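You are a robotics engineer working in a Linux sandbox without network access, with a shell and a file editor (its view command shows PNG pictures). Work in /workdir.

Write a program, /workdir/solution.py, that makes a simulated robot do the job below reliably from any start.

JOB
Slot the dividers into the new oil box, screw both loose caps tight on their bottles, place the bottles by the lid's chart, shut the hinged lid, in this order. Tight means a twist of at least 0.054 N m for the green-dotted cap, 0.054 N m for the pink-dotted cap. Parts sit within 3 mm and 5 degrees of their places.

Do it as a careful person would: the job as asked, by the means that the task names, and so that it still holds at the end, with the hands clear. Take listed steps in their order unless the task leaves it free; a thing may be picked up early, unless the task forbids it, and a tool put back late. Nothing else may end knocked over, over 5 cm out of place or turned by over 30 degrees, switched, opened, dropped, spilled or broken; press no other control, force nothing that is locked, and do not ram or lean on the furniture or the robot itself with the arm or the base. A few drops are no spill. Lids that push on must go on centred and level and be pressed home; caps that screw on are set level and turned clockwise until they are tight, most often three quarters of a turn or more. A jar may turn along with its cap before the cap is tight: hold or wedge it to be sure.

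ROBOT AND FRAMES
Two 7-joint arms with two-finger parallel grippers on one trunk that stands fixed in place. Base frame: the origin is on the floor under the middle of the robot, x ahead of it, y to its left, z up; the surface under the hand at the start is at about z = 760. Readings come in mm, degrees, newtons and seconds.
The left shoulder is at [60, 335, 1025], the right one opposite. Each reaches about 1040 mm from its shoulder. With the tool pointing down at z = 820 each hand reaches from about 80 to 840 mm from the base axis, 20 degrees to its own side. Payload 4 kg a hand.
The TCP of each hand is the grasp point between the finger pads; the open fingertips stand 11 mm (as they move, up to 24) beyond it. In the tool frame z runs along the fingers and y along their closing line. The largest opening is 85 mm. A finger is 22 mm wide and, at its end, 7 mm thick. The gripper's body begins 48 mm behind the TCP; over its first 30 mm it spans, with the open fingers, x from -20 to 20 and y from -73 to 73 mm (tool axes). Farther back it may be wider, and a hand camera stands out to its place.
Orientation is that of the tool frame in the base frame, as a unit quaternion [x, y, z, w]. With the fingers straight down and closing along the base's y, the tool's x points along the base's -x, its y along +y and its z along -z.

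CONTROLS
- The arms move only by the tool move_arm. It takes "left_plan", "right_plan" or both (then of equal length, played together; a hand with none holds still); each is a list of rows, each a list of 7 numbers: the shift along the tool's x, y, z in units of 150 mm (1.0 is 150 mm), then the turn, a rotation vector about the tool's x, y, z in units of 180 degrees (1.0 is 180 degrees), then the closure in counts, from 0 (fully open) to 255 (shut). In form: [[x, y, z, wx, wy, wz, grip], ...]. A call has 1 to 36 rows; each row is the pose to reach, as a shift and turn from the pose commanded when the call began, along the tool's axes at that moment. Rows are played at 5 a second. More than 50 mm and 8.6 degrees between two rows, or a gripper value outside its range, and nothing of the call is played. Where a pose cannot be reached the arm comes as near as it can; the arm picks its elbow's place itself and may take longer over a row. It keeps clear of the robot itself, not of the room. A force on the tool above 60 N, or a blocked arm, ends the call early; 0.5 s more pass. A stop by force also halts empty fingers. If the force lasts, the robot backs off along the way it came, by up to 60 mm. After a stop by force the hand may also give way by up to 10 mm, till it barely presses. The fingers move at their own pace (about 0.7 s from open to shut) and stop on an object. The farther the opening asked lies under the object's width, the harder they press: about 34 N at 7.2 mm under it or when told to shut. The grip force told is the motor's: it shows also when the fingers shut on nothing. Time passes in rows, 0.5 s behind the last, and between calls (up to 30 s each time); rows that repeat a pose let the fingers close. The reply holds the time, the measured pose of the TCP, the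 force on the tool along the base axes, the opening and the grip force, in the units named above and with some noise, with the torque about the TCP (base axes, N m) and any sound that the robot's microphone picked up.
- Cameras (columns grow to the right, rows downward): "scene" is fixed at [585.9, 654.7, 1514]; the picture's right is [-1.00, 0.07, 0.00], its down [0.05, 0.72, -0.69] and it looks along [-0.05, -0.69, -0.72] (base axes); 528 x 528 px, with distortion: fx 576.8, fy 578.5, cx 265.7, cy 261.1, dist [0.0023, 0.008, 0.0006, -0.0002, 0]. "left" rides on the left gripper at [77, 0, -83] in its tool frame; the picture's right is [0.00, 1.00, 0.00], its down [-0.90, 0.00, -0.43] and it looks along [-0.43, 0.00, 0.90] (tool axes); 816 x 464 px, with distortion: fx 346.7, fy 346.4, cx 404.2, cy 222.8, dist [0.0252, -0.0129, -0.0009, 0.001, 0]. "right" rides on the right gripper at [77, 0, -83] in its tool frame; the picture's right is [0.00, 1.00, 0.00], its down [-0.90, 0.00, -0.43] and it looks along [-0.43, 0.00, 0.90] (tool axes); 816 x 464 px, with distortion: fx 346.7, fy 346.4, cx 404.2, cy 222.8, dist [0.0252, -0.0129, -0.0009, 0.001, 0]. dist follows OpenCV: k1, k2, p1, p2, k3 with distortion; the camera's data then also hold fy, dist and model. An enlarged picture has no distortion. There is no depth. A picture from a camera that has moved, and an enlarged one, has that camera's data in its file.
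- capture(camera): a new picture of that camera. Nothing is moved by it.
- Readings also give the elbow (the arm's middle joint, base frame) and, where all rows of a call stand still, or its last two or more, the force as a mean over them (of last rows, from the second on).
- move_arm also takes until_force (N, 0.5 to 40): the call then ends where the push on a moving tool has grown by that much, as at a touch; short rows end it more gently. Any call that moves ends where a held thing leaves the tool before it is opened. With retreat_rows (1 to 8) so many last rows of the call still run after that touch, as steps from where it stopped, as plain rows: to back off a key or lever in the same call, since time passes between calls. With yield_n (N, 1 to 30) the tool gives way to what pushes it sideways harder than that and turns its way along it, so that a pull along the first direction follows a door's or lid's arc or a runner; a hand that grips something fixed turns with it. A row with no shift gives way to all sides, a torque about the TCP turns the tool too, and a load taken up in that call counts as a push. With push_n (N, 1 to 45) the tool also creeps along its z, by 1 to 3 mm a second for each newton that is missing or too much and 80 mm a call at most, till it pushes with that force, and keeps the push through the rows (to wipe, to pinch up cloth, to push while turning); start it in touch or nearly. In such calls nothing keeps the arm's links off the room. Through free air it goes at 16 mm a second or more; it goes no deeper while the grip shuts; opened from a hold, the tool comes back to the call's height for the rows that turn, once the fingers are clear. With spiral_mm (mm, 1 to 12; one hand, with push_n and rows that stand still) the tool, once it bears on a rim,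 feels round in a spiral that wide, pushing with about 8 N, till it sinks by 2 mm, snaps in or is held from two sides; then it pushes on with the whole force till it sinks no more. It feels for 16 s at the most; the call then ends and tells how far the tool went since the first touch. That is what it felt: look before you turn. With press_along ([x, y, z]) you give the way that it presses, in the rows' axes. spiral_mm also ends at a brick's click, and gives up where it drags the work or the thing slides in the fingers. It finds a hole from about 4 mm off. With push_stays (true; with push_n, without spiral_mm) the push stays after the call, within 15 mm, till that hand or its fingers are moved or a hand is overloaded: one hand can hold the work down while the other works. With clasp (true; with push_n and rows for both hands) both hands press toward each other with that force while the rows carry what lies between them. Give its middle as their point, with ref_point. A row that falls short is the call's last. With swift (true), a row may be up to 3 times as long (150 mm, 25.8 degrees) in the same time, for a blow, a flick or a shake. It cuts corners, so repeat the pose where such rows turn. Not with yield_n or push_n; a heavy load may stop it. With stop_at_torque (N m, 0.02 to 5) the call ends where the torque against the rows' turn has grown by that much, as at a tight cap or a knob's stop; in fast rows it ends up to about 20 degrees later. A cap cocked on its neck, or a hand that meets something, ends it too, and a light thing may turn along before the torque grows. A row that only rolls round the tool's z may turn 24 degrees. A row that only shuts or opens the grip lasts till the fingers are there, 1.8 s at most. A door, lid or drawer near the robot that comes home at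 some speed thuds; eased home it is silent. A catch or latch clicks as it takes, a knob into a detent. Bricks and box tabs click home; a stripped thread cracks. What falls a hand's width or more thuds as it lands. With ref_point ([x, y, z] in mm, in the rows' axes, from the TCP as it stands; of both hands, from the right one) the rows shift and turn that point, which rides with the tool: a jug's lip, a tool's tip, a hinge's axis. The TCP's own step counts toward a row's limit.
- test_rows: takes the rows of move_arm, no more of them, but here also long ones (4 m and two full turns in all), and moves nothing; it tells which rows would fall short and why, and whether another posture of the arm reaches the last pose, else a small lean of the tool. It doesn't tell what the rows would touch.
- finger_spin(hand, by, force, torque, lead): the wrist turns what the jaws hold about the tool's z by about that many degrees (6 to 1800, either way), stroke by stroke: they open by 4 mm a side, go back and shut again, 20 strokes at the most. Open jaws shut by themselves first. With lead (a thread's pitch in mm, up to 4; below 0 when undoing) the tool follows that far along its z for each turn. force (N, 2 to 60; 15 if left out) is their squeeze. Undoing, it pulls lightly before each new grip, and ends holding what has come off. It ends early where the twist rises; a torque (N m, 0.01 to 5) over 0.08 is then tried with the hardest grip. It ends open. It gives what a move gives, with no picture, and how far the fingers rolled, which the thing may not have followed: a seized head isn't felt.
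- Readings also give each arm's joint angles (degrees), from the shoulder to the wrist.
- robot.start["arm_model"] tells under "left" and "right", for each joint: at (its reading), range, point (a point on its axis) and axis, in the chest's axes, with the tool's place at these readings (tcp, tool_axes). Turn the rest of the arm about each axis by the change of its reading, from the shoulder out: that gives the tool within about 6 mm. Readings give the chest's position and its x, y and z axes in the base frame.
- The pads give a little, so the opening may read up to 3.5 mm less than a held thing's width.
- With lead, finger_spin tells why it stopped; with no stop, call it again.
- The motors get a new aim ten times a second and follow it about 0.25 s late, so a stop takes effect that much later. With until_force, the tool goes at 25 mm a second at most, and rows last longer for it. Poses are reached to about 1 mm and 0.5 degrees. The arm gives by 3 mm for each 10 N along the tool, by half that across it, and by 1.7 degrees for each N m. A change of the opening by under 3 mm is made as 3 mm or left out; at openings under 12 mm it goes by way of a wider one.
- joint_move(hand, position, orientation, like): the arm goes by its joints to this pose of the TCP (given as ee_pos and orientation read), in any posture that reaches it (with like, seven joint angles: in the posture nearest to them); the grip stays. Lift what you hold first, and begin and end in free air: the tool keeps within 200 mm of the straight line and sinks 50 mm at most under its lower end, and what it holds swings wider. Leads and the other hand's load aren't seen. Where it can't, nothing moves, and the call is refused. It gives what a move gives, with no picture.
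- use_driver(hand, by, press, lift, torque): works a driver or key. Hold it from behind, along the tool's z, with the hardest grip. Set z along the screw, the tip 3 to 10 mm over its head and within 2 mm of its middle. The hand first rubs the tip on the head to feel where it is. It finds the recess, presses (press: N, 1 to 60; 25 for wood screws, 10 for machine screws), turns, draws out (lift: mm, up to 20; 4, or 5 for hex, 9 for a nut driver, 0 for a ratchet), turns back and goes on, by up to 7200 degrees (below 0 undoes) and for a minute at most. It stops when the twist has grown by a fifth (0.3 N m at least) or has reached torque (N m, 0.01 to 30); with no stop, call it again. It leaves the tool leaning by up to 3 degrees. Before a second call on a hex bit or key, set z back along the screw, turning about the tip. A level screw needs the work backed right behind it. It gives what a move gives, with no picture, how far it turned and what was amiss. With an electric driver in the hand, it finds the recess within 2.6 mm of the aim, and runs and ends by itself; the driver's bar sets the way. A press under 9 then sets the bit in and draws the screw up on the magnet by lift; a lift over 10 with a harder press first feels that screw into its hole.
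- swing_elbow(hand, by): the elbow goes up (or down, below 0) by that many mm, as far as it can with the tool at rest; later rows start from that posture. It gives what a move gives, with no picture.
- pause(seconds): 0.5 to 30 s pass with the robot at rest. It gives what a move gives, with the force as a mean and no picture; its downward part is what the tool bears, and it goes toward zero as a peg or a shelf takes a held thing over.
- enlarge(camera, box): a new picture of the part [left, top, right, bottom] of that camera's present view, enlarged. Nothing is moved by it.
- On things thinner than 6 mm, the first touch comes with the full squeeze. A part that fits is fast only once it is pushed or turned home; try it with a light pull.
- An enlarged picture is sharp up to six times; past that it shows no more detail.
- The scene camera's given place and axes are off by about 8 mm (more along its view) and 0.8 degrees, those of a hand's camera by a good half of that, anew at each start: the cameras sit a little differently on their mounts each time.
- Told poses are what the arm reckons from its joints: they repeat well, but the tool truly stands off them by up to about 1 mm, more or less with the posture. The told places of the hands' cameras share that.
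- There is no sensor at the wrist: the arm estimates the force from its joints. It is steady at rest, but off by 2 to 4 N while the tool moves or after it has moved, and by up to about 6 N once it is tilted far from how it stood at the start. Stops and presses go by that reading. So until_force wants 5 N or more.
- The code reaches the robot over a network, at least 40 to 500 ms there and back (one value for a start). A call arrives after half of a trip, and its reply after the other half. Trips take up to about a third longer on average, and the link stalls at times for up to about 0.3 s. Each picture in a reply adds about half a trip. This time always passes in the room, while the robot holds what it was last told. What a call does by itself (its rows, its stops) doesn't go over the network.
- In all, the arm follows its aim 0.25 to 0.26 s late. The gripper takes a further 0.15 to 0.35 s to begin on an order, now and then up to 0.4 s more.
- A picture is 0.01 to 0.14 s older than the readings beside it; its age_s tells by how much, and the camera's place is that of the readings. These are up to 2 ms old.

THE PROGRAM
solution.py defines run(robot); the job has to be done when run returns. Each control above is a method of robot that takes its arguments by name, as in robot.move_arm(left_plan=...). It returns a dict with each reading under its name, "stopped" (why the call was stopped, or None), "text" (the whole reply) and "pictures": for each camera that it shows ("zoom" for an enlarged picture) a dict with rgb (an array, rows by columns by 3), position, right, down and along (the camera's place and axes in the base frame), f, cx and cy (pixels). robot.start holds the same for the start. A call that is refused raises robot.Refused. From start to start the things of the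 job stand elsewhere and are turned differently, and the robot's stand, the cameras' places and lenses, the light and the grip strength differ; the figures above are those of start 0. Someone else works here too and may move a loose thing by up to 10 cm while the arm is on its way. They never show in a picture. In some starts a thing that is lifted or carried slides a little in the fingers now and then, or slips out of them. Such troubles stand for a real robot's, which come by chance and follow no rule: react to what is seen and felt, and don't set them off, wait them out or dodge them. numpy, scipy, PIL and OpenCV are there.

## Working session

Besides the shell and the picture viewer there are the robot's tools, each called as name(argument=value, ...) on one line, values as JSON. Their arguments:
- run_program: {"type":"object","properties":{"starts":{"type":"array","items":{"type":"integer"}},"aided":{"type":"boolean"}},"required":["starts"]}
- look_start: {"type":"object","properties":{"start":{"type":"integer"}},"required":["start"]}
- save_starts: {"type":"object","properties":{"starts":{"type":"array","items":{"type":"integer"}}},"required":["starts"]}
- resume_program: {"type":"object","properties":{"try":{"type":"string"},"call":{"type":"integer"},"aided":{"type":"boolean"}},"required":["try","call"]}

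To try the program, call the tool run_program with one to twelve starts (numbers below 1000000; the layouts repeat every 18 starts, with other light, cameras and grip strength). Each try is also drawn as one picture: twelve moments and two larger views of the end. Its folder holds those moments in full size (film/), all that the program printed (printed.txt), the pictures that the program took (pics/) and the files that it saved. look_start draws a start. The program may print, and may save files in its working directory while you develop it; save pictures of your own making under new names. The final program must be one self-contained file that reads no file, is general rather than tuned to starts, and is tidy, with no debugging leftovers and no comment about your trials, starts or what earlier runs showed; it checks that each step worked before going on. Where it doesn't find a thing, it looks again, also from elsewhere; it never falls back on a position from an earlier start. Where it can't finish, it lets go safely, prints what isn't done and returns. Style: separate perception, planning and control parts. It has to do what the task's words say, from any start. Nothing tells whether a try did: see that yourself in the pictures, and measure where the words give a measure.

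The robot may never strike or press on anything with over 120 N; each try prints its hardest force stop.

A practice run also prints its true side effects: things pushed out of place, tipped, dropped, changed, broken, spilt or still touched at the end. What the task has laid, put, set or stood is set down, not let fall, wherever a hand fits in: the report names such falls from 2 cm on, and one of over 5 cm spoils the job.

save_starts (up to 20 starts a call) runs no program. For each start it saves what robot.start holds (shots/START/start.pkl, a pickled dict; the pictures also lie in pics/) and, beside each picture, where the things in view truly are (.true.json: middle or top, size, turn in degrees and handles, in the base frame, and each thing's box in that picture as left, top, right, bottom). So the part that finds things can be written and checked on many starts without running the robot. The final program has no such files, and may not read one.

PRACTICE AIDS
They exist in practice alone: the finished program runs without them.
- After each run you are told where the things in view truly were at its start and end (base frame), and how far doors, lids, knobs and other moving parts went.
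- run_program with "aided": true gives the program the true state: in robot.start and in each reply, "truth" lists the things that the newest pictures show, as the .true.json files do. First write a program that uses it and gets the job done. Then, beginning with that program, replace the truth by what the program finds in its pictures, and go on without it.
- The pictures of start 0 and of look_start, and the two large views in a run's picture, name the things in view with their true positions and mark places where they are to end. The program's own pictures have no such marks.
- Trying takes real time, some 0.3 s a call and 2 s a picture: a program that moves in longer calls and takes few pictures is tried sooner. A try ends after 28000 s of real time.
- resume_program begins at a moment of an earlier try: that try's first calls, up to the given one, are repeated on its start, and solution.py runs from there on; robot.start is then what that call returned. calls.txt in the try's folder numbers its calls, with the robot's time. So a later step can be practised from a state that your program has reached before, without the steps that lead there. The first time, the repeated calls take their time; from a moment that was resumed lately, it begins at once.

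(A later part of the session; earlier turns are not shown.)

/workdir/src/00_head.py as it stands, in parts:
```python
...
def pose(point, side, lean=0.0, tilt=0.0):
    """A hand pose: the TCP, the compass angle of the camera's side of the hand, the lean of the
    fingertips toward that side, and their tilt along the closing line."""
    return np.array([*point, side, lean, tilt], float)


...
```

run_program(starts=[0,9,22,39,53,68], aided=true)

```text
start 0: the program ran to its end; ended at 294 s after 153 calls; force stops 1, the hardest at 88 N; side effects: none; picture: runs/014_start0/film.png
truly, at the start (base frame, mm): long divider middle [660.0, -215.0, 785.0], turned -90.0 degrees; short divider middle [560.0, -215.0, 785.0], turned -90.0 degrees; long divider middle [610.0, -215.0, 785.0], turned -90.0 degrees; short divider middle [510.0, -215.0, 785.0], turned -90.0 degrees; patchouli oil bottle middle [600.0, 163.0, 799.0], turned -115.0 degrees; lime oil bottle middle [540.0, 105.0, 797.0], turned -78.0 degrees; clove oil bottle middle [660.0, 105.0, 799.0], turned -91.0 degrees; jasmine oil bottle middle [660.0, 221.0, 799.0], turned -104.0 degrees; chamomile oil bottle middle [608.0, 297.0, 773.0], turned -6.0 degrees; rose oil bottle middle [540.0, 159.0, 797.0], turned -80.0 degrees; pepper oil bottle middle [600.0, 101.0, 799.0], turned -93.0 degrees; mandarin oil bottle middle [544.0, 299.0, 772.0], turned 173.0 degrees; juniper oil bottle middle [660.0, 159.0, 799.0], turned -69.0 degrees; green-dotted cap middle [432.0, 130.0, 770.0], turned -97.0 degrees; pink-dotted cap middle [495.0, 183.0, 778.0], turned -113.0 degrees; hinged lid middle [703.0, -20.0, 868.0], turned to 108.0 degrees (shut 0.0, open 108.0)
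truly, at the end (base frame, mm): long divider middle [590.0, -2.0, 790.0], turned 0.0 degrees; short divider middle [610.0, -20.0, 790.0], turned -90.0 degrees; long divider middle [590.0, -39.0, 790.0], turned 0.0 degrees; short divider middle [570.0, -21.0, 790.0], turned -90.0 degrees; patchouli oil bottle middle [600.0, 163.0, 799.0], turned -115.0 degrees; lime oil bottle middle [479.0, 10.0, 797.0], turned -166.0 degrees; clove oil bottle middle [660.0, 105.0, 799.0], turned -91.0 degrees; jasmine oil bottle middle [660.0, 221.0, 799.0], turned -104.0 degrees; chamomile oil bottle middle [608.0, 297.0, 773.0], turned -6.0 degrees; rose oil bottle middle [540.0, 159.0, 797.0], turned -80.0 degrees; pepper oil bottle middle [600.0, 101.0, 799.0], turned -93.0 degrees; mandarin oil bottle middle [544.0, 299.0, 772.0], turned 173.0 degrees; juniper oil bottle middle [660.0, 159.0, 799.0], turned -69.0 degrees; green-dotted cap middle [479.0, 10.0, 820.0], turned 33.0 degrees; pink-dotted cap middle [495.0, 183.0, 778.0], turned -113.0 degrees; hinged lid middle [702.0, -20.0, 868.0], turned to 108.0 degrees (shut 0.0, open 108.0)
truly, parts that move: hinged lid turns from 0 (shut) to 108 (open) degrees: 108 at the start, 108 to 108 on the way, 108 at the end
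: s.attempt(s.tighten,b)
                           ~~~~~~~~~^^^^^^^^^^^^^
  File "solution.py", line 954, in attempt
    s.shoot(arm,'setback'); arm.release(12); arm.rise(60)
                                             ~~~~~~~~^^^^
  File "solution.py", line 623, in rise
    self.move([raised(self.pose, height)])
    ~~~~~~~~~^^^^^^^^^^^^^^^^^^^^^^^^^^^^^
  File "solution.py", line 611, in move
    raise Setback(self.reply["stopped"])
<run_path>.Setback: stopped in row 2 (left hand): the arm was blocked (hand on the other arm); the commanded pose is now the measured one
                                                                                                                                                                                                                                                                                                                                                                                                                                                                                                                                                                                                                                                                                                                                                                                                                                                                                                                                                                                                                                                                                                                                                                                                                                                                                                                                                                                                                                                                                                                                                                                                                                                                                                                                                                                                                                                                                             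                                                                               
END t 294.1 fails 1

start 9: the program ran to its end; ended at 250 s after 148 calls; force stops 0; side effects: none; picture: runs/014_start9/film.png
truly, at the start (base frame, mm): long divider middle [560.0, -65.0, 785.0], turned -90.0 degrees; short divider middle [460.0, -65.0, 785.0], turned -90.0 degrees; long divider middle [510.0, -65.0, 785.0], turned -90.0 degrees; short divider middle [410.0, -65.0, 785.0], turned -90.0 degrees; patchouli oil bottle middle [500.0, 313.0, 799.0], turned -115.0 degrees; lime oil bottle middle [427.0, 243.0, 797.0], turned 29.0 degrees; clove oil bottle middle [560.0, 255.0, 799.0], turned -91.0 degrees; jasmine oil bottle middle [554.0, 440.0, 772.0], turned 179.0 degrees; chamomile oil bottle middle [531.0, 359.0, 799.0], turned -168.0 degrees; rose oil bottle middle [440.0, 309.0, 797.0], turned -80.0 degrees; pepper oil bottle middle [494.0, 221.0, 799.0], turned -82.0 degrees; mandarin oil bottle middle [442.0, 440.0, 772.0], turned -180.0 degrees; juniper oil bottle middle [571.0, 306.0, 799.0], turned 45.0 degrees; green-dotted cap middle [326.0, 264.0, 770.0], turned -80.0 degrees; pink-dotted cap middle [383.0, 309.0, 778.0], turned -90.0 degrees; hinged lid middle [603.0, 130.0, 868.0], turned to 108.0 degrees (shut 0.0, open 108.0)
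truly, at the end (base frame, mm): long divider middle [491.0, 150.0, 790.0], turned 0.0 degrees; short divider middle [453.0, -64.0, 780.0], turned -84.0 degrees; long divider middle [491.0, 113.0, 790.0], turned 0.0 degrees; short divider middle [410.0, -65.0, 785.0], turned -90.0 degrees; patchouli oil bottle middle [500.0, 313.0, 799.0], turned -115.0 degrees; lime oil bottle middle [427.0, 243.0, 797.0], turned 29.0 degrees; clove oil bottle middle [560.0, 255.0, 799.0], turned -91.0 degrees; jasmine oil bottle middle [554.0, 440.0, 772.0], turned 179.0 degrees; chamomile oil bottle middle [531.0, 359.0, 799.0], turned -168.0 degrees; rose oil bottle middle [440.0, 309.0, 797.0], turned -80.0 degrees; pepper oil bottle middle [494.0, 221.0, 799.0], turned -82.0 degrees; mandarin oil bottle middle [442.0, 440.0, 772.0], turned -180.0 degrees; juniper oil bottle middle [571.0, 306.0, 799.0], turned 45.0 degrees; green-dotted cap middle [326.0, 264.0, 770.0], turned -80.0 degrees; pink-dotted cap middle [383.0, 309.0, 778.0], turned -90.0 degrees; hinged lid middle [603.0, 131.0, 868.0], turned to 108.0 degrees (shut 0.0, open 108.0)
truly, parts that move: hinged lid turns from 0 (shut) to 108 (open) degrees: 108 at the start, 108 to 108 on the way, 108 at the end

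<run_path>.Setback: no way to stand the thing up

During handling of the above exception, another exception occurred:

Traceback (most recent call last):
  File "solution.py", line 999, in run
    try: job.run()
         ~~~~~~~^^
  File "solution.py", line 982, in run
    s.attempt(s.screw_on,L,c,b) if c.upright else s.attempt(s.stand_up,c)
                                                  ~~~~~~~~~^^^^^^^^^^^^^^
  File "solution.py", line 955, in attempt
    if s.fails>6: raise Unfinished('fails')
                  ^^^^^^^^^^^^^^^^^^^^^^^^^
<run_path>.Unfinished: fails
                                                                                                                                                                                                                                                                                                                                                                                                                                                                                                                                                                                                                                                                                                                                                                                                                                                                                                                                                                                                                                                                                                                                                                                                                                                                                                                                                                                                                                                                                                                                                                                                                                                                                                                                                                                                                                                                                              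                                                                              
END t 241.8 fails 7

start 22: the program ran to its end; ended at 225 s after 148 calls; force stops 1, the hardest at 68 N; side effects: none; picture: runs/014_start22/film.png
truly, at the start (base frame, mm): long divider middle [610.0, -115.0, 785.0], turned -90.0 degrees; short divider middle [510.0, -115.0, 785.0], turned -90.0 degrees; long divider middle [560.0, -115.0, 785.0], turned -90.0 degrees; short divider middle [460.0, -115.0, 785.0], turned -90.0 degrees; patchouli oil bottle middle [550.0, 263.0, 799.0], turned -115.0 degrees; lime oil bottle middle [497.0, 190.0, 797.0], turned 24.0 degrees; clove oil bottle middle [610.0, 205.0, 799.0], turned -91.0 degrees; jasmine oil bottle middle [654.0, 397.0, 773.0], turned -168.0 degrees; chamomile oil bottle middle [550.0, 317.0, 799.0], turned -67.0 degrees; rose oil bottle middle [490.0, 259.0, 797.0], turned -80.0 degrees; pepper oil bottle middle [550.0, 201.0, 799.0], turned -93.0 degrees; mandarin oil bottle middle [402.0, 337.0, 799.0], turned -60.0 degrees; juniper oil bottle middle [610.0, 259.0, 799.0], turned -69.0 degrees; green-dotted cap middle [379.0, 178.0, 769.0], turned -62.0 degrees; pink-dotted cap middle [381.0, 279.0, 769.0], turned 157.0 degrees; hinged lid middle [653.0, 80.0, 868.0], turned to 108.0 degrees (shut 0.0, open 108.0)
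truly, at the end (base frame, mm): long divider middle [540.0, 98.0, 790.0], turned 0.0 degrees; short divider middle [559.0, 79.0, 790.0], turned -90.0 degrees; long divider middle [540.0, 61.0, 790.0], turned 0.0 degrees; short divider middle [520.0, 79.0, 790.0], turned -90.0 degrees; patchouli oil bottle middle [550.0, 263.0, 799.0], turned -115.0 degrees; lime oil bottle middle [418.0, 122.0, 797.0], turned -69.0 degrees; clove oil bottle middle [610.0, 205.0, 799.0], turned -91.0 degrees; jasmine oil bottle middle [654.0, 397.0, 773.0], turned -168.0 degrees; chamomile oil bottle middle [550.0, 317.0, 799.0], turned -67.0 degrees; rose oil bottle middle [490.0, 259.0, 797.0], turned -80.0 degrees; pepper oil bottle middle [550.0, 201.0, 799.0], turned -93.0 degrees; mandarin oil bottle middle [402.0, 337.0, 799.0], turned -60.0 degrees; juniper oil bottle middle [610.0, 259.0, 799.0], turned -69.0 degrees; green-dotted cap middle [418.0, 122.0, 820.0], turned 165.0 degrees; pink-dotted cap middle [381.0, 279.0, 769.0], turned 157.0 degrees; hinged lid middle [652.0, 79.0, 868.0], turned to 108.0 degrees (shut 0.0, open 108.0)
truly, parts that move: hinged lid turns from 0 (shut) to 108 (open) degrees: 108 at the start, 108 to 108 on the way, 108 at the end
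: s.attempt(s.tighten,b)
                           ~~~~~~~~~^^^^^^^^^^^^^
  File "solution.py", line 954, in attempt
    s.shoot(arm,'setback'); arm.release(12); arm.rise(60)
                                             ~~~~~~~~^^^^
  File "solution.py", line 623, in rise
    self.move([raised(self.pose, height)])
    ~~~~~~~~~^^^^^^^^^^^^^^^^^^^^^^^^^^^^^
  File "solution.py", line 611, in move
    raise Setback(self.reply["stopped"])
<run_path>.Setback: stopped in row 2 (left hand): the arm was blocked (hand on the other arm); the commanded pose is now the measured one
                                                                                                                                                                                                                                                                                                                                                                                                                                                                                                                                                                                                                                                                                                                                                                                                                                                                                                                                                                                                                                                                                                                                                                                                                                                                                                                                                                                                                                                                                                                                                                                                                                                                                                                                                                                                                                                                                             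                                                                               
END t 225.1 fails 2

start 39: the program ran to its end; ended at 216 s after 132 calls; force stops 1, the hardest at 87 N; side effects: none; picture: runs/014_start39/film.png
truly, at the start (base frame, mm): long divider middle [610.0, -215.0, 785.0], turned -90.0 degrees; short divider middle [510.0, -215.0, 785.0], turned -90.0 degrees; long divider middle [560.0, -215.0, 785.0], turned -90.0 degrees; short divider middle [460.0, -215.0, 785.0], turned -90.0 degrees; patchouli oil bottle middle [550.0, 163.0, 799.0], turned -115.0 degrees; lime oil bottle middle [486.0, 74.0, 797.0], turned 103.0 degrees; clove oil bottle middle [593.0, 120.0, 799.0], turned 85.0 degrees; jasmine oil bottle middle [617.0, 253.0, 799.0], turned -33.0 degrees; chamomile oil bottle middle [550.0, 217.0, 799.0], turned -67.0 degrees; rose oil bottle middle [490.0, 159.0, 797.0], turned -80.0 degrees; pepper oil bottle middle [550.0, 101.0, 799.0], turned -93.0 degrees; mandarin oil bottle middle [470.0, 240.0, 799.0], turned -171.0 degrees; juniper oil bottle middle [634.0, 169.0, 799.0], turned -18.0 degrees; green-dotted cap middle [441.0, 3.0, 778.0], turned -69.0 degrees; pink-dotted cap middle [433.0, 159.0, 778.0], turned -90.0 degrees; hinged lid middle [653.0, -20.0, 868.0], turned to 108.0 degrees (shut 0.0, open 108.0)
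truly, at the end (base frame, mm): long divider middle [540.0, -2.0, 790.0], turned 0.0 degrees; short divider middle [559.0, -20.0, 790.0], turned -90.0 degrees; long divider middle [540.0, -39.0, 790.0], turned 0.0 degrees; short divider middle [520.0, -20.0, 790.0], turned -90.0 degrees; patchouli oil bottle middle [550.0, 163.0, 799.0], turned -115.0 degrees; lime oil bottle middle [415.0, 21.0, 797.0], turned 53.0 degrees; clove oil bottle middle [593.0, 120.0, 799.0], turned 85.0 degrees; jasmine oil bottle middle [617.0, 253.0, 799.0], turned -33.0 degrees; chamomile oil bottle middle [550.0, 217.0, 799.0], turned -67.0 degrees; rose oil bottle middle [490.0, 159.0, 797.0], turned -80.0 degrees; pepper oil bottle middle [550.0, 101.0, 799.0], turned -93.0 degrees; mandarin oil bottle middle [470.0, 240.0, 799.0], turned -171.0 degrees; juniper oil bottle middle [634.0, 169.0, 799.0], turned -18.0 degrees; green-dotted cap middle [415.0, 21.0, 820.0], turned -177.0 degrees; pink-dotted cap middle [433.0, 159.0, 778.0], turned -90.0 degrees; hinged lid middle [652.0, -20.0, 868.0], turned to 108.0 degrees (shut 0.0, open 108.0)
truly, parts that move: hinged lid turns from 0 (shut) to 108 (open) degrees: 108 at the start, 108 to 108 on the way, 108 at the end
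: s.attempt(s.tighten,b)
                           ~~~~~~~~~^^^^^^^^^^^^^
  File "solution.py", line 954, in attempt
    s.shoot(arm,'setback'); arm.release(12); arm.rise(60)
                                             ~~~~~~~~^^^^
  File "solution.py", line 623, in rise
    self.move([raised(self.pose, height)])
    ~~~~~~~~~^^^^^^^^^^^^^^^^^^^^^^^^^^^^^
  File "solution.py", line 611, in move
    raise Setback(self.reply["stopped"])
<run_path>.Setback: stopped in row 2 (left hand): the arm was blocked (hand on the other arm); the commanded pose is now the measured one
                                                                                                                                                                                                                                                                                                                                                                                                                                                                                                                                                                                                                                                                                                                                                                                                                                                                                                                                                                                                                                                                                                                                                                                                                                                                                                                                                                                                                                                                                                                                                                                                                                                                                                                                                                                                                                                                                             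                                                                               
END t 216.1 fails 1

start 53: the program ran to its end; ended at 303 s after 167 calls; force stops 0; side effects: none; picture: runs/014_start53/film.png
truly, at the start (base frame, mm): long divider middle [710.0, -215.0, 785.0], turned -90.0 degrees; short divider middle [610.0, -215.0, 785.0], turned -90.0 degrees; long divider middle [660.0, -215.0, 785.0], turned -90.0 degrees; short divider middle [560.0, -215.0, 785.0], turned -90.0 degrees; patchouli oil bottle middle [637.0, 145.0, 799.0], turned 110.0 degrees; lime oil bottle middle [590.0, 105.0, 797.0], turned -78.0 degrees; clove oil bottle middle [725.0, 107.0, 799.0], turned -100.0 degrees; jasmine oil bottle middle [735.0, 228.0, 799.0], turned 16.0 degrees; chamomile oil bottle middle [693.0, 225.0, 799.0], turned -84.0 degrees; rose oil bottle middle [590.0, 159.0, 797.0], turned -80.0 degrees; pepper oil bottle middle [650.0, 101.0, 799.0], turned -93.0 degrees; mandarin oil bottle middle [562.0, 298.0, 773.0], turned 2.0 degrees; juniper oil bottle middle [735.0, 156.0, 799.0], turned 83.0 degrees; green-dotted cap middle [477.0, 63.0, 770.0], turned -87.0 degrees; pink-dotted cap middle [544.0, 148.0, 778.0], turned -138.0 degrees; hinged lid middle [753.0, -20.0, 868.0], turned to 108.0 degrees (shut 0.0, open 108.0)
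truly, at the end (base frame, mm): long divider middle [640.0, -2.0, 790.0], turned 0.0 degrees; short divider middle [660.0, -21.0, 790.0], turned -90.0 degrees; long divider middle [639.0, -39.0, 790.0], turned 0.0 degrees; short divider middle [620.0, -20.0, 790.0], turned -90.0 degrees; patchouli oil bottle middle [637.0, 145.0, 799.0], turned 110.0 degrees; lime oil bottle middle [532.0, 8.0, 797.0], turned -175.0 degrees; clove oil bottle middle [725.0, 107.0, 799.0], turned -100.0 degrees; jasmine oil bottle middle [735.0, 228.0, 799.0], turned 16.0 degrees; chamomile oil bottle middle [693.0, 225.0, 799.0], turned -84.0 degrees; rose oil bottle middle [590.0, 159.0, 797.0], turned -80.0 degrees; pepper oil bottle middle [650.0, 101.0, 799.0], turned -93.0 degrees; mandarin oil bottle middle [562.0, 298.0, 773.0], turned 2.0 degrees; juniper oil bottle middle [735.0, 156.0, 799.0], turned 83.0 degrees; green-dotted cap middle [532.0, 8.0, 820.0], turned -95.0 degrees; pink-dotted cap middle [544.0, 148.0, 778.0], turned -138.0 degrees; hinged lid middle [752.0, -20.0, 868.0], turned to 108.0 degrees (shut 0.0, open 108.0)
truly, parts that move: hinged lid turns from 0 (shut) to 108 (open) degrees: 108 at the start, 108 to 108 on the way, 108 at the end
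: s.attempt(s.tighten,b)
                           ~~~~~~~~~^^^^^^^^^^^^^
  File "solution.py", line 954, in attempt
    s.shoot(arm,'setback'); arm.release(12); arm.rise(60)
                                             ~~~~~~~~^^^^
  File "solution.py", line 623, in rise
    self.move([raised(self.pose, height)])
    ~~~~~~~~~^^^^^^^^^^^^^^^^^^^^^^^^^^^^^
  File "solution.py", line 611, in move
    raise Setback(self.reply["stopped"])
<run_path>.Setback: stopped in row 2 (left hand): the arm was blocked (hand on the other arm); the commanded pose is now the measured one
                                                                                                                                                                                                                                                                                                                                                                                                                                                                                                                                                                                                                                                                                                                                                                                                                                                                                                                                                                                                                                                                                                                                                                                                                                                                                                                                                                                                                                                                                                                                                                                                                                                                                                                                                                                                                                                                                             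                                                                               
END t 302.6 fails 2

start 68: the program ran to its end; ended at 291 s after 142 calls; force stops 1, the hardest at 66 N; side effects: none; picture: runs/014_start68/film.png
truly, at the start (base frame, mm): long divider middle [710.0, -165.0, 785.0], turned -90.0 degrees; short divider middle [610.0, -165.0, 785.0], turned -90.0 degrees; long divider middle [660.0, -165.0, 785.0], turned -90.0 degrees; short divider middle [560.0, -165.0, 785.0], turned -90.0 degrees; patchouli oil bottle middle [650.0, 213.0, 799.0], turned -115.0 degrees; lime oil bottle middle [576.0, 131.0, 797.0], turned 20.0 degrees; clove oil bottle middle [710.0, 155.0, 799.0], turned -91.0 degrees; jasmine oil bottle middle [672.0, 347.0, 773.0], turned 0.0 degrees; chamomile oil bottle middle [650.0, 267.0, 799.0], turned -67.0 degrees; rose oil bottle middle [590.0, 209.0, 797.0], turned -80.0 degrees; pepper oil bottle middle [667.0, 141.0, 799.0], turned -120.0 degrees; mandarin oil bottle middle [590.0, 271.0, 799.0], turned -106.0 degrees; juniper oil bottle middle [710.0, 209.0, 799.0], turned -69.0 degrees; green-dotted cap middle [496.0, 99.0, 778.0], turned 149.0 degrees; pink-dotted cap middle [533.0, 209.0, 778.0], turned -90.0 degrees; hinged lid middle [753.0, 30.0, 868.0], turned to 108.0 degrees (shut 0.0, open 108.0)
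truly, at the end (base frame, mm): long divider middle [641.0, 49.0, 790.0], turned 0.0 degrees; short divider middle [661.0, 30.0, 790.0], turned -90.0 degrees; long divider middle [641.0, 12.0, 790.0], turned 0.0 degrees; short divider middle [621.0, 30.0, 790.0], turned -90.0 degrees; patchouli oil bottle middle [650.0, 213.0, 799.0], turned -115.0 degrees; lime oil bottle middle [529.0, 58.0, 797.0], turned -75.0 degrees; clove oil bottle middle [710.0, 155.0, 799.0], turned -91.0 degrees; jasmine oil bottle middle [672.0, 347.0, 773.0], turned 0.0 degrees; chamomile oil bottle middle [650.0, 267.0, 799.0], turned -67.0 degrees; rose oil bottle middle [590.0, 209.0, 797.0], turned -80.0 degrees; pepper oil bottle middle [667.0, 141.0, 799.0], turned -120.0 degrees; mandarin oil bottle middle [590.0, 271.0, 799.0], turned -106.0 degrees; juniper oil bottle middle [710.0, 209.0, 799.0], turned -69.0 degrees; green-dotted cap middle [529.0, 58.0, 820.0], turned 42.0 degrees; pink-dotted cap middle [533.0, 209.0, 778.0], turned -90.0 degrees; hinged lid middle [753.0, 30.0, 868.0], turned to 108.0 degrees (shut 0.0, open 108.0)
truly, parts that move: hinged lid turns from 0 (shut) to 108 (open) degrees: 108 at the start, 108 to 108 on the way, 108 at the end
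: s.attempt(s.tighten,b)
                           ~~~~~~~~~^^^^^^^^^^^^^
  File "solution.py", line 954, in attempt
    s.shoot(arm,'setback'); arm.release(12); arm.rise(60)
                                             ~~~~~~~~^^^^
  File "solution.py", line 623, in rise
    self.move([raised(self.pose, height)])
    ~~~~~~~~~^^^^^^^^^^^^^^^^^^^^^^^^^^^^^
  File "solution.py", line 611, in move
    raise Setback(self.reply["stopped"])
<run_path>.Setback: stopped in row 2 (left hand): the arm was blocked (hand on the other arm); the commanded pose is now the measured one
                                                                                                                                                                                                                                                                                                                                                                                                                                                                                                                                                                                                                                                                                                                                                                                                                                                                                                                                                                                                                                                                                                                                                                                                                                                                                                                                                                                                                                                                                                                                                                                                                                                                                                                                                                                                                                                                                             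                                                                               
END t 290.3 fails 1
```

```bash
cd /workdir; cat > lg.sh <<'E'
#!/bin/bash
# lg.sh run from-pattern nlines
awk -v p="$2" -v n="${4:-1}" '$0~p{c++} c>=n' runs/$1/printed.txt | head -${3:-30} | sed -e 's/; the commanded pose.*//' -e 's/stopped in //' -e 's/the force on the tool changed by as much as was asked/TOUCH/' -e "s/{'until_force': \([0-9]*\).0}/u\1/" | cut -c1-${W:-200}
E
chmod +x lg.sh; ./lg.sh 014_start39 '== screw_on' 62 | grep -v HELD; grep -h '!!' runs/014_*/printed.txt | cut -c1-170 | sort | uniq -c
```

```text
== screw_on ['', 'lime', 'lime'] t 140.7
  l move 11  [441.0, 2.3, 841.4] -0 -0 0 F [0.7, 1.7, -1.1] w 32.8 0 J [34, 39, -11, 91, 9, 50, -47] t 143.8 
  l move 1  [440.3, 2.4, 817.6] 0 -0 0 F [-0.4, 1.5, -0.2] w 32.8 0 J [34, 41, -10, 92, 9, 47, -48] t 144.8 
  l move 5 u6 [441.0, 3.2, 796.1] 0 -0 0 F [0.2, 0.7, -0.8] w 32.8 0 J [35, 43, -9, 93, 9, 44, -48] t 146.4 
  l move 1  [440.9, 3.3, 796.0] 0 -0 0 F [0.3, 0.5, -0.9] w 19.6 31 J [35, 43, -9, 93, 9, 44, -48] t 147.8 
  l move 20  [486.7, 74.0, 891.7] 124 -0 -0 F [-0.8, 0.4, 0.5] w 19.6 31 J [44, 35, 21, 90, -14, 58, -142] t 152.4 
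      TRUE green-dotted cap [485.0, 74.0, 874.0] 53.0 1
  l move 1  [485.7, 74.5, 855.8] 124 -0 -0 F [0.4, 1.0, -0.5] w 19.6 31 J [44, 37, 20, 93, -16, 52, -141] t 153.3 
      TRUE green-dotted cap [484.0, 75.0, 838.0] 53.0 1
  l move 4 u6 [486.6, 74.0, 841.8] 123 -0 -0 F [1.3, 1.1, 0.6] w 19.6 31 J [43, 39, 20, 93, -16, 50, -141] t 155.3 ["row 4 (left hand): TOUCH
      TRUE green-dotted cap [485.0, 75.0, 824.0] 53.0 1
  l move 26 {'push_n': 10.0} [487.6, 73.2, 839.0] 174 -0 0 F [0.8, 0.6, 8.0] w 19.6 31 J [-1, 52, -57, 92, 48, 63, 117] t 163.9 
      TRUE lime oil bottle [486.0, 73.0, 797.0] 96.0 1
      TRUE green-dotted cap [486.0, 73.0, 822.0] 103.0 1
  l move 1  [487.6, 73.2, 839.1] 174 -0 0 F [-0.8, 0.8, -0.5] w 31.7 0 J [-1, 52, -57, 92, 48, 63, 117] t 165.7 
  l move 1  [485.2, 73.5, 854.0] 173 -0 0 F [-0.8, 0.6, -0.8] w 31.7 0 J [-1, 51, -58, 91, 47, 65, 118] t 166.5 
  l move 1  [488.4, 73.0, 859.4] 174 -0 1 F [-1.0, 1.2, -1.3] w 31.7 0 J [-1, 51, -58, 90, 46, 65, 118] t 167.3 
  l move 15  [488.9, 73.3, 859.4] 124 -0 0 F [0.7, 0.7, -0.9] w 31.7 0 J [70, 56, 75, 93, -57, 76, -109] t 172.3 
  l move 1  [485.8, 74.3, 851.1] 123 -0 0 F [0.5, 1.0, -0.8] w 31.7 0 J [70, 57, 74, 94, -57, 75, -108] t 173.1 
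  l move 3 u6 [485.9, 74.3, 837.1] 123 -0 0 F [0.7, 1.1, 0.0] w 31.7 0 J [69, 58, 73, 95, -58, 73, -108] t 174.2 
  l move 1  [485.9, 73.4, 837.4] 123 -0 0 F [0.7, 1.4, 0.7] w 20.5 31 J [69, 58, 73, 95, -58, 73, -108] t 175.4 
  l move 26 {'push_n': 10.0} [487.7, 71.6, 835.1] 174 -1 0 F [-0.4, -0.3, 8.9] w 20.5 31 J [23, 40, -13, 93, 11, 48, 146] t 184.1 
      TRUE lime oil bottle [488.0, 71.0, 797.0] 23.0 0
      TRUE green-dotted cap [487.0, 71.0, 820.0] 153.0 0
  l move 1  [487.6, 71.9, 835.2] 174 -0 0 F [-0.5, 1.3, -1.8] w 32.3 0 J [23, 40, -13, 93, 11, 48, 146] t 185.7 
  l move 1  [486.2, 73.0, 867.6] 174 -0 -0 F [0.1, 1.3, -0.8] w 32.3 0 J [22, 37, -14, 91, 11, 54, 146] t 186.5 
  l move 1  [487.8, 72.1, 875.1] 174 -0 0 F [0.2, 1.1, -0.7] w 32.3 0 J [22, 36, -15, 90, 10, 55, 147] t 187.2 
  l move 26  [503.0, 47.2, 1061.4] -25 11 -0 F [1.4, -0.2, -0.8] w 0.0 26 J [44, 22, 16, 78, -6, 70, -2] t 193.0 
  l move 3  [504.2, 43.1, 1061.1] -10 12 -0 F [1.1, -0.3, -0.9] w 0.0 26 J [50, 23, 22, 78, -5, 70, -19] t 194.2 
  l move 6  [504.3, 234.3, 1061.0] -10 12 0 F [0.7, -0.2, -0.9] w 0.0 25 J [32, 12, 25, 92, -6, 65, 4] t 196.3 
== tighten ['lime'] t 196.3
  test right right hand would fall short: row 3, 5, 6 (row 3: joint 4 at its end (1 is at the shoulder); short by 20.0 mm and 6.0 degrees; another posture of the arm reaches the last pose)
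  test right every row is in reach
  l move 13  [488.9, 72.3, 881.5] -75 0 0 F [0.1, 1.0, -0.9] w 32.8 0 J [37, 35, 10, 90, -6, 56, 50] t 200.8 
  l move 1  [486.9, 72.5, 858.7] -75 -0 0 F [0.6, 1.9, -0.6] w 32.8 0 J [37, 37, 9, 92, -7, 52, 50] t 202.4 
  l move 5 u6 [487.1, 72.0, 836.5] -75 -0 0 F [0.5, 1.2, -0.4] w 32.8 0 J [36, 39, 9, 93, -7, 49, 50] t 204.0 
  l move 1  [487.0, 72.0, 836.6] -75 -0 0 F [0.4, 1.1, -0.3] w 20.5 31 J [36, 39, 9, 93, -7, 49, 50] t 205.2 
      TRUE lime oil bottle [487.0, 72.0, 797.0] 23.0 2
      TRUE green-dotted cap [486.0, 71.0, 820.0] 153.0 2
  l move 8  [438.4, -10.3, 896.8] -43 -0 -0 F [0.2, 1.4, -1.5] w 20.5 31 J [53, 35, 18, 87, -12, 60, 10] t 207.4 
      TRUE lime oil bottle [438.0, -10.0, 857.0] 56.0 2
      TRUE green-dotted cap [438.0, -11.0, 880.0] -174.0 2
  r move 21  [455.4, -77.4, 983.4] 135 84 -49 F [-3.0, -3.7, 8.3] w 44.9 0 J [125, -104, 84, 122, 45, 27, 57] t 212.1 ['stops so far: 1, the hardest at 87 N', 'row 21 (right hand): the force on the to
      TRUE lime oil bottle [416.0, 21.0, 804.0] 54.0 6
      TRUE green-dotted cap [417.0, 19.0, 827.0] -176.0 6
!! SETBACK row 21 (right hand): the force on the tool passed its limit at 87 N (the readings are from after the stop) (hand on the other arm)
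  l move 1  [420.6, 15.2, 828.2] -41 -15 2 F [0.9, 0.6, -1.3] w 32.3 0 J [52, 47, 17, 81, -10, 69, 8] t 214.1 ['stops so far: 1, the hardest at 87 N']
      TRUE lime oil bottle [415.0, 21.0, 797.0] 53.0 0
      TRUE green-dotted cap [415.0, 21.0, 820.0] -177.0 0
  l move 2  [412.1, 25.6, 856.8] -40 -23 3 F [-0.1, 1.0, -2.4] w 32.3 0 J [52, 50, 18, 72, -9, 84, 7] t 216.1 ['stops so far: 2, the hardest at 87 N', 'row 2 (left hand): the arm was blocked (hand on 
Traceback (most recent call last):
  File "solution.py", line 949, in attempt
    try: f(*a)
```

```bash
cd /workdir; ./lg.sh 014_start9 '== insert' 200 | grep -B8 -A8 -m3 -E 'slipped|closed to' | grep -v HELD | sed -e 's/J \[[^]]*\]//' | cut -c1-150 | head -50; echo; grep -B3 -A1 'left the tool' runs/014_start{0,22,39,53,68}/printed.txt | cut -c14-170 | sed -e 's/J \[[^]]*\]//'; grep -h "test right" runs/014_start9/printed.txt | cut -c1-200 | head -12
```

```text
  r move 4 u6 [460.5, -64.8, 812.0] -90 -0 0 F [2.9, -0.5, 0.8] w 24.1 0  t 112.8 
  r move 1  [460.0, -64.8, 812.0] -90 -0 0 F [2.0, -1.8, 1.6] w 2.9 37  t 114.5 
  r move 1  [459.9, -64.8, 834.4] -90 -0 0 F [2.3, -0.5, -0.5] w 2.9 38  t 115.6 
      TRUE short divider [461.0, -65.0, 807.0] -90.0 180
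  r move 7  [480.5, 12.9, 872.8] -90 0 0 F [3.8, -1.6, 0.2] w 0.0 35  t 117.9 ['row 4 (right hand): the held thing left the tool
      TRUE short divider [453.0, -64.0, 780.0] -84.0 90
!! SETBACK the thing slipped out of the fingers
  r move 1  [480.1, 12.9, 872.6] -90 0 0 F [2.4, -0.9, -0.4] w 11.9 0  t 120.1 
  r move 2  [480.4, 12.3, 932.7] -90 0 0 F [2.2, -1.1, -2.9] w 11.9 0  t 121.4 
  r move 5  [479.4, 128.4, 939.1] -90 9 6 F [1.5, 0.7, 0.4] w 85.3 0  t 124.0 
== insert ['', '', ''] t 124.0
  r move 20  [457.4, -31.0, 940.1] 65 1 1 F [1.9, -0.3, 0.7] w 24.1 0  t 129.9 
  r move 6  [452.5, -64.4, 851.9] 96 -0 0 F [2.4, 0.2, -1.3] w 23.8 0  t 132.2 
  r move 1  [453.1, -64.4, 824.8] 96 -0 0 F [2.7, -0.2, 0.2] w 23.8 0  t 134.1 
  r move 4 u6 [453.0, -64.1, 806.8] 96 -0 0 F [2.0, -0.1, 1.2] w 23.8 0  t 136.0 
  r move 1  [453.1, -63.9, 807.2] 96 -0 0 F [2.0, -0.2, 1.3] w 0.0 35  t 137.5 
!! SETBACK the jaws closed to 0.0 mm on a thing 3 mm wide
  r move 1  [453.0, -63.9, 807.2] 96 -0 0 F [2.0, -0.2, 1.3] w 11.9 0  t 139.7 
  r move 2  [452.2, -64.2, 866.5] 96 -0 0 F [2.7, 0.9, -0.4] w 11.9 0  t 141.7 
  r move 8  [492.0, 120.4, 939.7] 96 15 0 F [2.3, 0.4, 0.1] w 85.0 0  t 144.5 
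== insert ['', '', ''] t 144.5
  r move 7  [452.9, -64.4, 852.5] 96 0 0 F [3.1, 0.1, 1.2] w 24.1 0  t 147.8 
  r move 1  [452.9, -63.8, 824.7] 96 -0 0 F [1.1, 0.6, 0.1] w 24.1 0  t 149.7 
  r move 4 u6 [453.0, -64.2, 806.4] 96 -0 0 F [2.3, 0.1, 0.4] w 24.1 0  t 151.4 
  r move 1  [453.0, -64.2, 806.5] 96 -0 0 F [2.2, 0.1, 0.4] w 0.0 34  t 153.1 
!! SETBACK the jaws closed to 0.0 mm on a thing 3 mm wide
  r move 1  [453.0, -64.2, 806.5] 96 -0 0 F [2.3, 0.1, 0.4] w 11.9 0  t 155.4 
  r move 2  [452.8, -63.7, 868.2] 96 -0 -0 F [2.8, -1.0, 0.4] w 11.9 0  t 156.7 
  r move 8  [490.5, 120.0, 937.7] 96 15 0 F [2.1, -0.1, 0.9] w 85.3 0  t 159.2 
== insert ['', '', ''] t 159.2
  r move 7  [453.7, -64.9, 852.5] 96 0 -0 F [3.2, -1.0, -0.6] w 24.5 0  t 162.6 
  r move 1  [452.2, -63.5, 824.6] 96 0 -0 F [3.5, -0.5, 0.1] w 24.5 0  t 164.2 
  r move 4 u6 [452.7, -63.6, 806.6] 96 0 -0 F [2.6, 0.1, 1.2] w 24.1 0  t 166.1 
  r move 1  [452.9, -63.5, 806.9] 96 0 -0 F [2.6, 0.1, 1.3] w 0.0 32  t 167.9 

  test right right hand would fall short: row 7, 8, 9, 10 (row 7: the arm would meet the robot's body; short by 14.0 mm and 45.0 degrees; another posture of the arm reaches the last pose)
  test right right hand would fall short: row 7, 8, 9, 10 (row 7: the arm would meet the robot's body; short by 14.0 mm and 45.0 degrees; another posture of the arm reaches the last pose)
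  test right right hand would fall short: row 7, 8, 9, 10 (row 7: the arm would meet the robot's body; short by 16.0 mm and 52.0 degrees; another posture of the arm reaches the last pose)
  test right right hand would fall short: row 7, 8, 9, 10 (row 7: the arm would meet the robot's body; short by 14.0 mm and 45.0 degrees; another posture of the arm reaches the last pose)
  test right right hand would fall short: row 7, 8, 9, 10, 16, 17, 18 (row 7: the arm would meet the robot's body; short by 14.0 mm and 45.0 degrees; no clear posture reaches the last pose from here; 
  test right right hand would fall short: row 7, 8, 9, 10, 16 (row 7: the arm would meet the robot's body; short by 16.0 mm and 52.0 degrees; another posture of the arm reaches the last pose)
  test right right hand would fall short: row 7, 8, 9, 10 (row 7: the arm would meet the robot's body; short by 14.0 mm and 45.0 degrees; another posture of the arm reaches the last pose)
  test right right hand would fall short: row 7, 8, 9, 10, 11 (row 7: the arm would meet the robot's body; short by 18.0 mm and 60.0 degrees; another posture of the arm reaches the last pose)
  test right right hand would fall short: row 7, 8, 9, 10, 16 (row 7: the arm would meet the robot's body; short by 14.0 mm and 45.0 degrees; another posture of the arm reaches the last pose)
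  test right right hand would fall short: row 7, 8, 9, 10, 16 (row 7: the arm would meet the robot's body; short by 16.0 mm and 52.0 degrees; another posture of the arm reaches the last pose)
  test right right hand would fall short: row 7, 8, 9, 10, 16, 17, 18 (row 7: the arm would meet the robot's body; short by 16.0 mm and 52.0 degrees; no clear posture reaches the last pose from here; 
  test right right hand would fall short: row 7, 8, 9, 10 (row 7: the arm would meet the robot's body; short by 14.0 mm and 45.0 degrees; another posture of the arm reaches the last pose)
```

```bash
cd /workdir; grep -h "^r " runs/011_start0/printed.txt | cut -c1-170 | head -20; for r in 0 9 22 39 53 68; do echo "-- $r"; grep -h HELD runs/014_start$r/printed.txt | awk '{printf "%s|", substr($0,12)}' | sed -e 's/ divider//g' -e 's/ lean 0//g' -e 's/tilt /t/g' -e 's/r long/L/g' -e 's/r short/S/g' -e 's/, /,/g' | cut -c1-700; echo; done
```

```text
r [ 621.3  -56.1 1029.9] 23 17  e [-0.3  0.2 -0.2] [ 0.1  0.  -0.3] F [3.6, -0.1, -1.0] w 0.0 25 J [24, 32, -4, 68, 4, 62, -5] t 4.7  
r [ 650.  -40. 1020.] 0 20  e [-0.1  0.2 -0.5] [-0.2  0.2  0.4] F [3.9, 0.4, -0.5] w 0.0 25 J [33, 37, 5, 62, 7, 64, -31] t 6.1  
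r [759.5 -20.  972.2] 0 20  e [0.2 0.6 1.1] [-0.1  0.1 -0. ] F [2.1, 0.4, 0.3] w 0.0 25 J [29, 58, 5, 29, 5, 75, -27] t 7.5  
r [759.5 -20.  932.2] 0 20  e [0.2 0.7 2.7] [-0.  -0.3  0.1] F [3.1, -0.8, 1.6] w 0.0 25 J [29, 58, 5, 37, 5, 68, -28] t 8.5  
r [735.3 -20.  942.9] 0 20 {'until_force': 15} e [-0.4  0.1 -1.1] [-0.1 -0.   0.1] F [2.0, -0.8, 1.0] w 0.0 26 J [30, 53, 5, 45, 6, 64, -29] t 10.3  
r [743.3 -20.  942.9] 0 20  e [ 0.4 -0.3 -1. ] [-0.1 -0.   0.1] F [2.4, -0.8, 0.6] w 0.0 24 J [30, 55, 5, 42, 5, 66, -29] t 11.3  
r [713.3 -20.  952.9] 0 20 {'until_force': 15} e [ 0.3 -0.2 -0.5] [-0.1 -0.   0.1] F [2.8, 0.1, -1.4] w 0.0 25 J [32, 49, 6, 51, 6, 62, -30] t 16.0  
r [721.3 -20.  952.9] 0 20  e [-0.9 -0.2 -1.3] [-0.1  0.1  0.1] F [2.2, 0.8, -0.3] w 0.0 25 J [31, 51, 6, 48, 6, 64, -30] t 17.0  
r [689.8 -20.  958.9] 0 20 {'until_force': 15} e [-0.   0.  -0.1] [-0.1 -0.   0.1] F [3.5, -1.1, 0.4] w 0.0 25 J [33, 46, 6, 57, 6, 60, -32] t 21.8  
r [697.8 -20.  958.9] 0 20  e [-0.1  0.  -0.6] [-0.1  0.1 -0. ] F [3.0, -1.6, -0.8] w 0.0 24 J [32, 47, 6, 54, 6, 61, -31] t 22.7  
r [665.7 -20.  960.7] 0 20 {'until_force': 15} e [-0.4 -0.1 -0.1] [-0.1 -0.   0.1] F [1.7, -0.8, 0.0] w 0.0 25 J [35, 42, 6, 63, 7, 58, -34] t 27.5  
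r [673.7 -20.  960.7] 0 20  e [-0.2 -0.3 -0.3] [-0.1  0.1 -0. ] F [2.0, -0.5, -1.6] w 0.0 26 J [34, 44, 6, 61, 7, 59, -33] t 28.4  
r [641.6 -20.  958.3] 0 20 {'until_force': 15} e [ 0.6 -0.3 -0. ] [-0.1 -0.   0.1] F [1.6, -0.2, -0.2] w 0.0 25 J [36, 40, 7, 68, 8, 55, -35] t 33.2  
r [649.6 -20.  958.3] 0 20  e [ 0.2  0.1 -0.6] [-0.1 -0.  -0. ] F [1.0, 1.1, -0.4] w 0.0 25 J [36, 41, 6, 67, 8, 56, -35] t 34.3  
r [618.3 -20.  951.8] 0 20 {'until_force': 15} e [-0.1  0.  -0.6] [-0.1 -0.   0.1] F [2.6, 0.7, -0.1] w 0.0 26 J [38, 38, 7, 74, 8, 52, -37] t 39.0  ['heard: click']
r [626.3 -20.  951.8] 0 20  e [0.3 0.3 0.3] [-0.1  0.1 -0. ] F [2.5, 0.7, -1.0] w 0.0 25 J [38, 38, 7, 72, 8, 53, -37] t 40.0  
-- 0
L [-0.2,-0.3,27.0] t0|L [0.3,-0.4,26.5] t0|L [0.0,-0.2,27.5] t0 lean 1|L [0.6,-0.2,26.4] t0|L [0.2,0.3,26.8] t0|L [0.7,0.2,26.9] t0|L [0.1,-0.4,26.4] t0|L [1.0,0.3,27.1] t0|L [0.3,0.3,26.9] t0|L [0.7,0.0,26.7] t0|S [-0.2,0.1,26.5] t179|S [-0.7,0.0,26.6] t180|S [0.4,-0.1,26.2] t179|S [-0.4,0.5,27.0] t180|S [0.1,-0.2,26.4] t180|S [-0.1,0.0,27.0] t180|S [-0.1,0.3,26.7] t180|S [0.0,-0.2,26.8] t180|S [0.4,-0.2,26.6] t180|S [0.1,0.2,27.2] t180|l green-dotted cap [-8.3,-0.5,22.8] t91 lean 22|l green-dotted cap [-9.4,-0.3,22.2] t49 lean 29|l green-dotted cap [-8.9,-0.1,22.1] t12 lean 68|l green-dotted cap [-9.5,0.1,21.7] t11 lean 69|l green-dotted cap [-0.3,0.4,17.7] t1|l green-dotted cap [-1.1,0.6,

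-- 9
L [0.4,0.8,26.8] t0|L [0.7,0.8,26.4] t0|L [-0.3,1.0,27.3] t0|L [-0.7,0.9,26.7] t1 lean 1|L [-0.3,1.3,27.1] t0|L [0.1,1.3,26.7] t1 lean 1|L [-0.4,1.0,26.5] t1 lean 1|L [-0.1,1.4,27.2] t0 lean 1|L [0.7,0.1,27.6] t1|L [0.9,0.6,27.4] t0|L [-0.1,0.6,27.5] t0|L [-0.6,1.4,27.7] t0|L [-0.5,1.2,28.1] t0|L [-0.1,1.3,27.6] t1|L [0.2,0.7,27.3] t1|L [-0.2,0.8,27.9] t0|S [0.3,0.0,27.0] t180|S [0.2,-1.1,27.4] t180|

-- 22
L [-0.1,0.5,26.2] t0|L [-0.1,0.2,26.0] t0|L [0.1,0.1,26.0] t0|L [0.1,0.1,26.3] t0|L [-0.3,-0.4,26.4] t0|L [-0.2,0.0,26.2] t0|L [0.2,-0.1,26.0] t0|L [0.2,-0.2,26.1] t0|L [0.3,0.0,26.7] t0|L [-0.1,-0.4,26.4] t0|L [0.4,-0.1,28.6] t0|L [-0.0,-0.2,29.2] t0|L [-0.1,-0.4,28.4] t0|S [0.0,0.6,26.5] t180|S [0.8,0.3,26.6] t180|S [0.0,0.1,26.7] t180|S [0.1,0.2,26.6] t180|S [-0.2,0.7,26.8] t180|S [0.1,0.6,26.7] t180|S [0.8,0.4,27.0] t180|S [0.2,0.0,27.2] t180|S [0.3,-0.0,27.2] t180|S [0.9,-0.3,27.2] t180|S [0.5,-0.0,26.8] t180|l green-dotted cap [-0.8,0.1,17.5] t1|l green-dotted cap [-0.9,-0.3,18.0] t1|l green-dotted cap [-0.8,-0.0,18.5] t1|l green-dotted cap [-0.2,0.0,17.9] t0|l lime oil bottle [-0.6,-0

-- 39
nt('      HELD',h[0],t['name'],((np.array(t['centre'])-pp)@Rm).round(1).tolist(),'tilt',t['tilt'],'lean %.0f'%np.degrees(np.arccos(-Rm[2,2])))|L [0.4,0.4,26.9] t0 lean nan|L [0.6,0.6,26.4] t0 lean nan|L [-0.0,-0.7,26.8] t0|L [0.5,0.3,26.8] t0|L [0.7,-0.7,27.0] t0|L [-0.1,0.6,26.7] t0|L [-0.8,0.6,26.4] t0|L [-0.6,0.2,26.7] t0|L [-0.8,-0.4,27.2] t0|L [-0.4,-0.0,26.8] t0 lean nan|S [-0.3,0.1,26.9] t180|S [-0.1,-0.5,26.8] t180|S [-0.2,0.2,26.5] t180 lean nan|S [-0.4,-0.6,26.8] t180 lean nan|S [-0.2,0.2,27.1] t180|S [0.4,-0.2,27.2] t180|S [0.6,-0.5,26.6] t180|S [0.8,-0.1,27.0] t180|S [0.7,-0.1,27.2] t180|S [0.1,-0.4,27.0] t180|l green-dotted cap [0.1,-0.7,18.0] t1|l green-dotted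 cap [1.0,-1.5,17.

-- 53
L [-0.3,-0.3,26.6] t0|L [-0.3,-0.3,26.5] t0|L [-0.1,-0.4,27.3] t0|L [0.4,-0.1,26.7] t0|L [-0.4,0.1,26.7] t0|L [0.1,0.1,27.0] t0|L [0.2,-0.6,27.4] t0|L [-0.0,0.3,26.5] t0|L [0.6,-0.4,26.7] t0|L [0.4,-0.7,27.1] t0|S [-0.2,-0.5,26.5] t180|S [-0.5,-0.2,26.9] t180|S [-0.4,0.1,26.4] t180|S [-0.6,0.3,26.9] t180|S [-0.6,-0.5,26.4] t180|S [-0.7,0.4,27.0] t180|nt('      HELD',h[0],t['name'],((np.array(t['centre'])-pp)@Rm).round(1).tolist(),'tilt',t['tilt'],'lean %.0f'%np.degrees(np.arccos(-Rm[2,2])))|S [0.4,-0.1,26.6] t180 lean nan|S [0.6,0.3,26.4] t180 lean nan|S [0.8,0.2,26.4] t180 lean nan|S [0.4,-0.3,26.1] t180 lean nan|S [0.7,-0.5,25.9] t180 lean nan|S [0.4,-0.1,26.9] t180 lean nan|S [0.5,-0.2,26

-- 68
L [-2.1,0.0,28.3] t0 lean 10|L [-1.5,-0.1,28.3] t0 lean 10|L [-1.8,0.2,28.8] t0 lean 10|L [-1.5,0.1,28.4] t0 lean 10|L [-2.1,0.2,28.5] t0 lean 10|L [-2.0,0.1,28.3] t0 lean 10|L [-2.1,-0.2,28.3] t0 lean 10|L [-1.5,-0.3,28.3] t0 lean 10|L [-0.4,-0.0,26.7] t0|L [-0.6,-0.4,26.5] t0|L [-0.6,0.3,27.0] t0|L [-0.6,0.3,27.2] t0|L [-0.1,0.3,27.0] t0|L [-0.7,-0.1,26.8] t0|L [-0.9,0.2,27.0] t0|L [-1.2,-0.0,27.0] t0|S [2.0,0.2,27.8] t179 lean 10|S [1.3,-0.5,27.4] t180 lean 10|S [1.4,-0.3,27.8] t180 lean 10|S [1.9,-0.8,28.1] t180 lean 10|S [1.7,-0.5,27.6] t180 lean 10|S [-0.2,-0.2,26.9] t180|S [-0.3,-0.5,27.3] t180|S [-0.0,-0.2,27.2] t180|S [0.3,-0.5,26.9] t180|S [0.1,-0.3,26.8] t180|l green-dotted cap [0
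```

```bash
cd /workdir; grep -l "spin" runs/0*/calls.txt | tr '\n' ' '; for r in 006 007 008 009; do echo "-- $r"; grep -E "^r |spin" runs/${r}_start0/printed.txt | cut -c1-150 | sed -e 's/ e \[[^]]*\] \[[^]]*\]//' | head -9; done; grep -B2 -A3 -m1 -i spin runs/009_start0/printed.txt | cut -c1-260
```

```text
runs/004_start0/calls.txt runs/010_start0/calls.txt -- 006
-- 007
-- 008
-- 009
```

```bash
cd /workdir; cut -c1-230 runs/010_start0/printed.txt | sed -e 's/ e \[[^]]*\] \[[^]]*\]//' | grep -v TRUE | head -24; ls runs/010_start0/film | head -20
```

```text
l grip 32 -> 32.0 0.0 F [0.9, -1.5, -1.7] 
l [548.2 156.2 853.6] -170 0  F [-0.8, -0.5, -1.6] w 32.0 0 J [12, 42, -12, 88, 10, 52, 143] t 200.0  
l [549. 156. 845.] -170 0  F [-0.1, -0.5, -3.1] w 32.0 0 J [12, 41, -12, 88, 10, 53, 143] t 200.9  
l [548.8 156.3 844.4] 0 0  F [0.6, -0.7, -2.0] w 32.0 0 J [53, 54, 63, 89, -50, 69, 19] t 204.0  
l [549. 156. 839.] 0 0  F [0.5, 0.4, -1.1] w 32.0 0 J [53, 54, 63, 90, -50, 68, 20] t 205.0  
l grip 0 -> 20.5 33.5 F [0.5, 0.4, -0.8] 
   REL 146.0 [549.0, 156.0, 820.0] [549.0, 156.0, 797.0] -164.0 1
l [549.  156.1 913.9] 0 0  F [0.7, -1.0, -3.0] w 20.5 34 J [54, 48, 67, 84, -45, 77, 16] t 207.6  
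l [450.  20. 914.] 0 0  F [-0.6, -1.5, -2.3] w 20.5 34 J [76, 47, 70, 89, -46, 76, 0] t 209.3  
l [450.  20. 900.] 0 0  F [0.2, 0.0, -1.3] w 20.5 34 J [75, 48, 69, 90, -46, 74, 0] t 210.2  
   REL 146.0 [449.0, 20.0, 880.0] [449.0, 20.0, 857.0] -164.0 1
every row is in reach
r [450. -60. 853.] 90 85  F [1.2, -3.1, -0.6] w 44.9 0 J [-38, 82, -47, 111, -55, 40, 161] t 214.5  
r [450.   7. 848.] 90 85  F [2.2, -2.0, 1.9] w 44.9 0 J [-35, 92, -59, 111, -50, 25, 158] t 215.6  
   REL 146.0 [450.0, 20.0, 881.0] [450.0, 19.0, 858.0] -164.0 1
r grip 0 -> 24.8 33.8 F [2.5, -1.5, 1.8] 
   REL 146.0 [450.0, 20.0, 881.0] [450.0, 19.0, 858.0] -164.0 1
spin {'by': 30, 'force': 25, 'torque': 0.03, 'lead': 3} ['fingers rolled: 0.0', 'strokes: 2', 'stopped: the twist at the wrist rose to the torque asked for'] the twist at the wrist rose to the torque asked for [450.1, 20.1, 899.4]
   REL 147.0 [449.0, 20.0, 881.0] [449.0, 19.0, 858.0] -164.0 1
spin {'by': 30, 'force': 25, 'torque': 0.054, 'lead': 3} ['fingers rolled: 1.0', 'strokes: 2', 'stopped: the twist at the wrist rose to the torque asked for'] the twist at the wrist rose to the torque asked for [449.8, 20.1, 899.5
   REL 149.0 [449.0, 20.0, 881.0] [449.0, 19.0, 858.0] -164.0 1
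spin {'by': 30, 'force': 25, 'torque': 0.07, 'lead': 3} ['fingers rolled: 2.0', 'strokes: 2', 'stopped: the twist at the wrist rose to the torque asked for'] the twist at the wrist rose to the torque asked for [449.7, 20.1, 899.4]
   REL 148.0 [449.0, 20.0, 881.0] [449.0, 19.0, 858.0] -164.0 1
spin {'by': -20, 'force': 4, 'lead': -3} ['fingers rolled: -20.0', 'strokes: 1'] None [449.8, 20.3, 899.8] 258.6 {'fingers rolled': -20.0, 'strokes': 1, 'pictures': {}}
00_195s.png
01_206s.png
02_217s.png
03_253s.png
04_269s.png
05_286s.png
06_303s.png
07_322s.png
08_346s.png
09_393s.png
10_418s.png
11_430s.png
```

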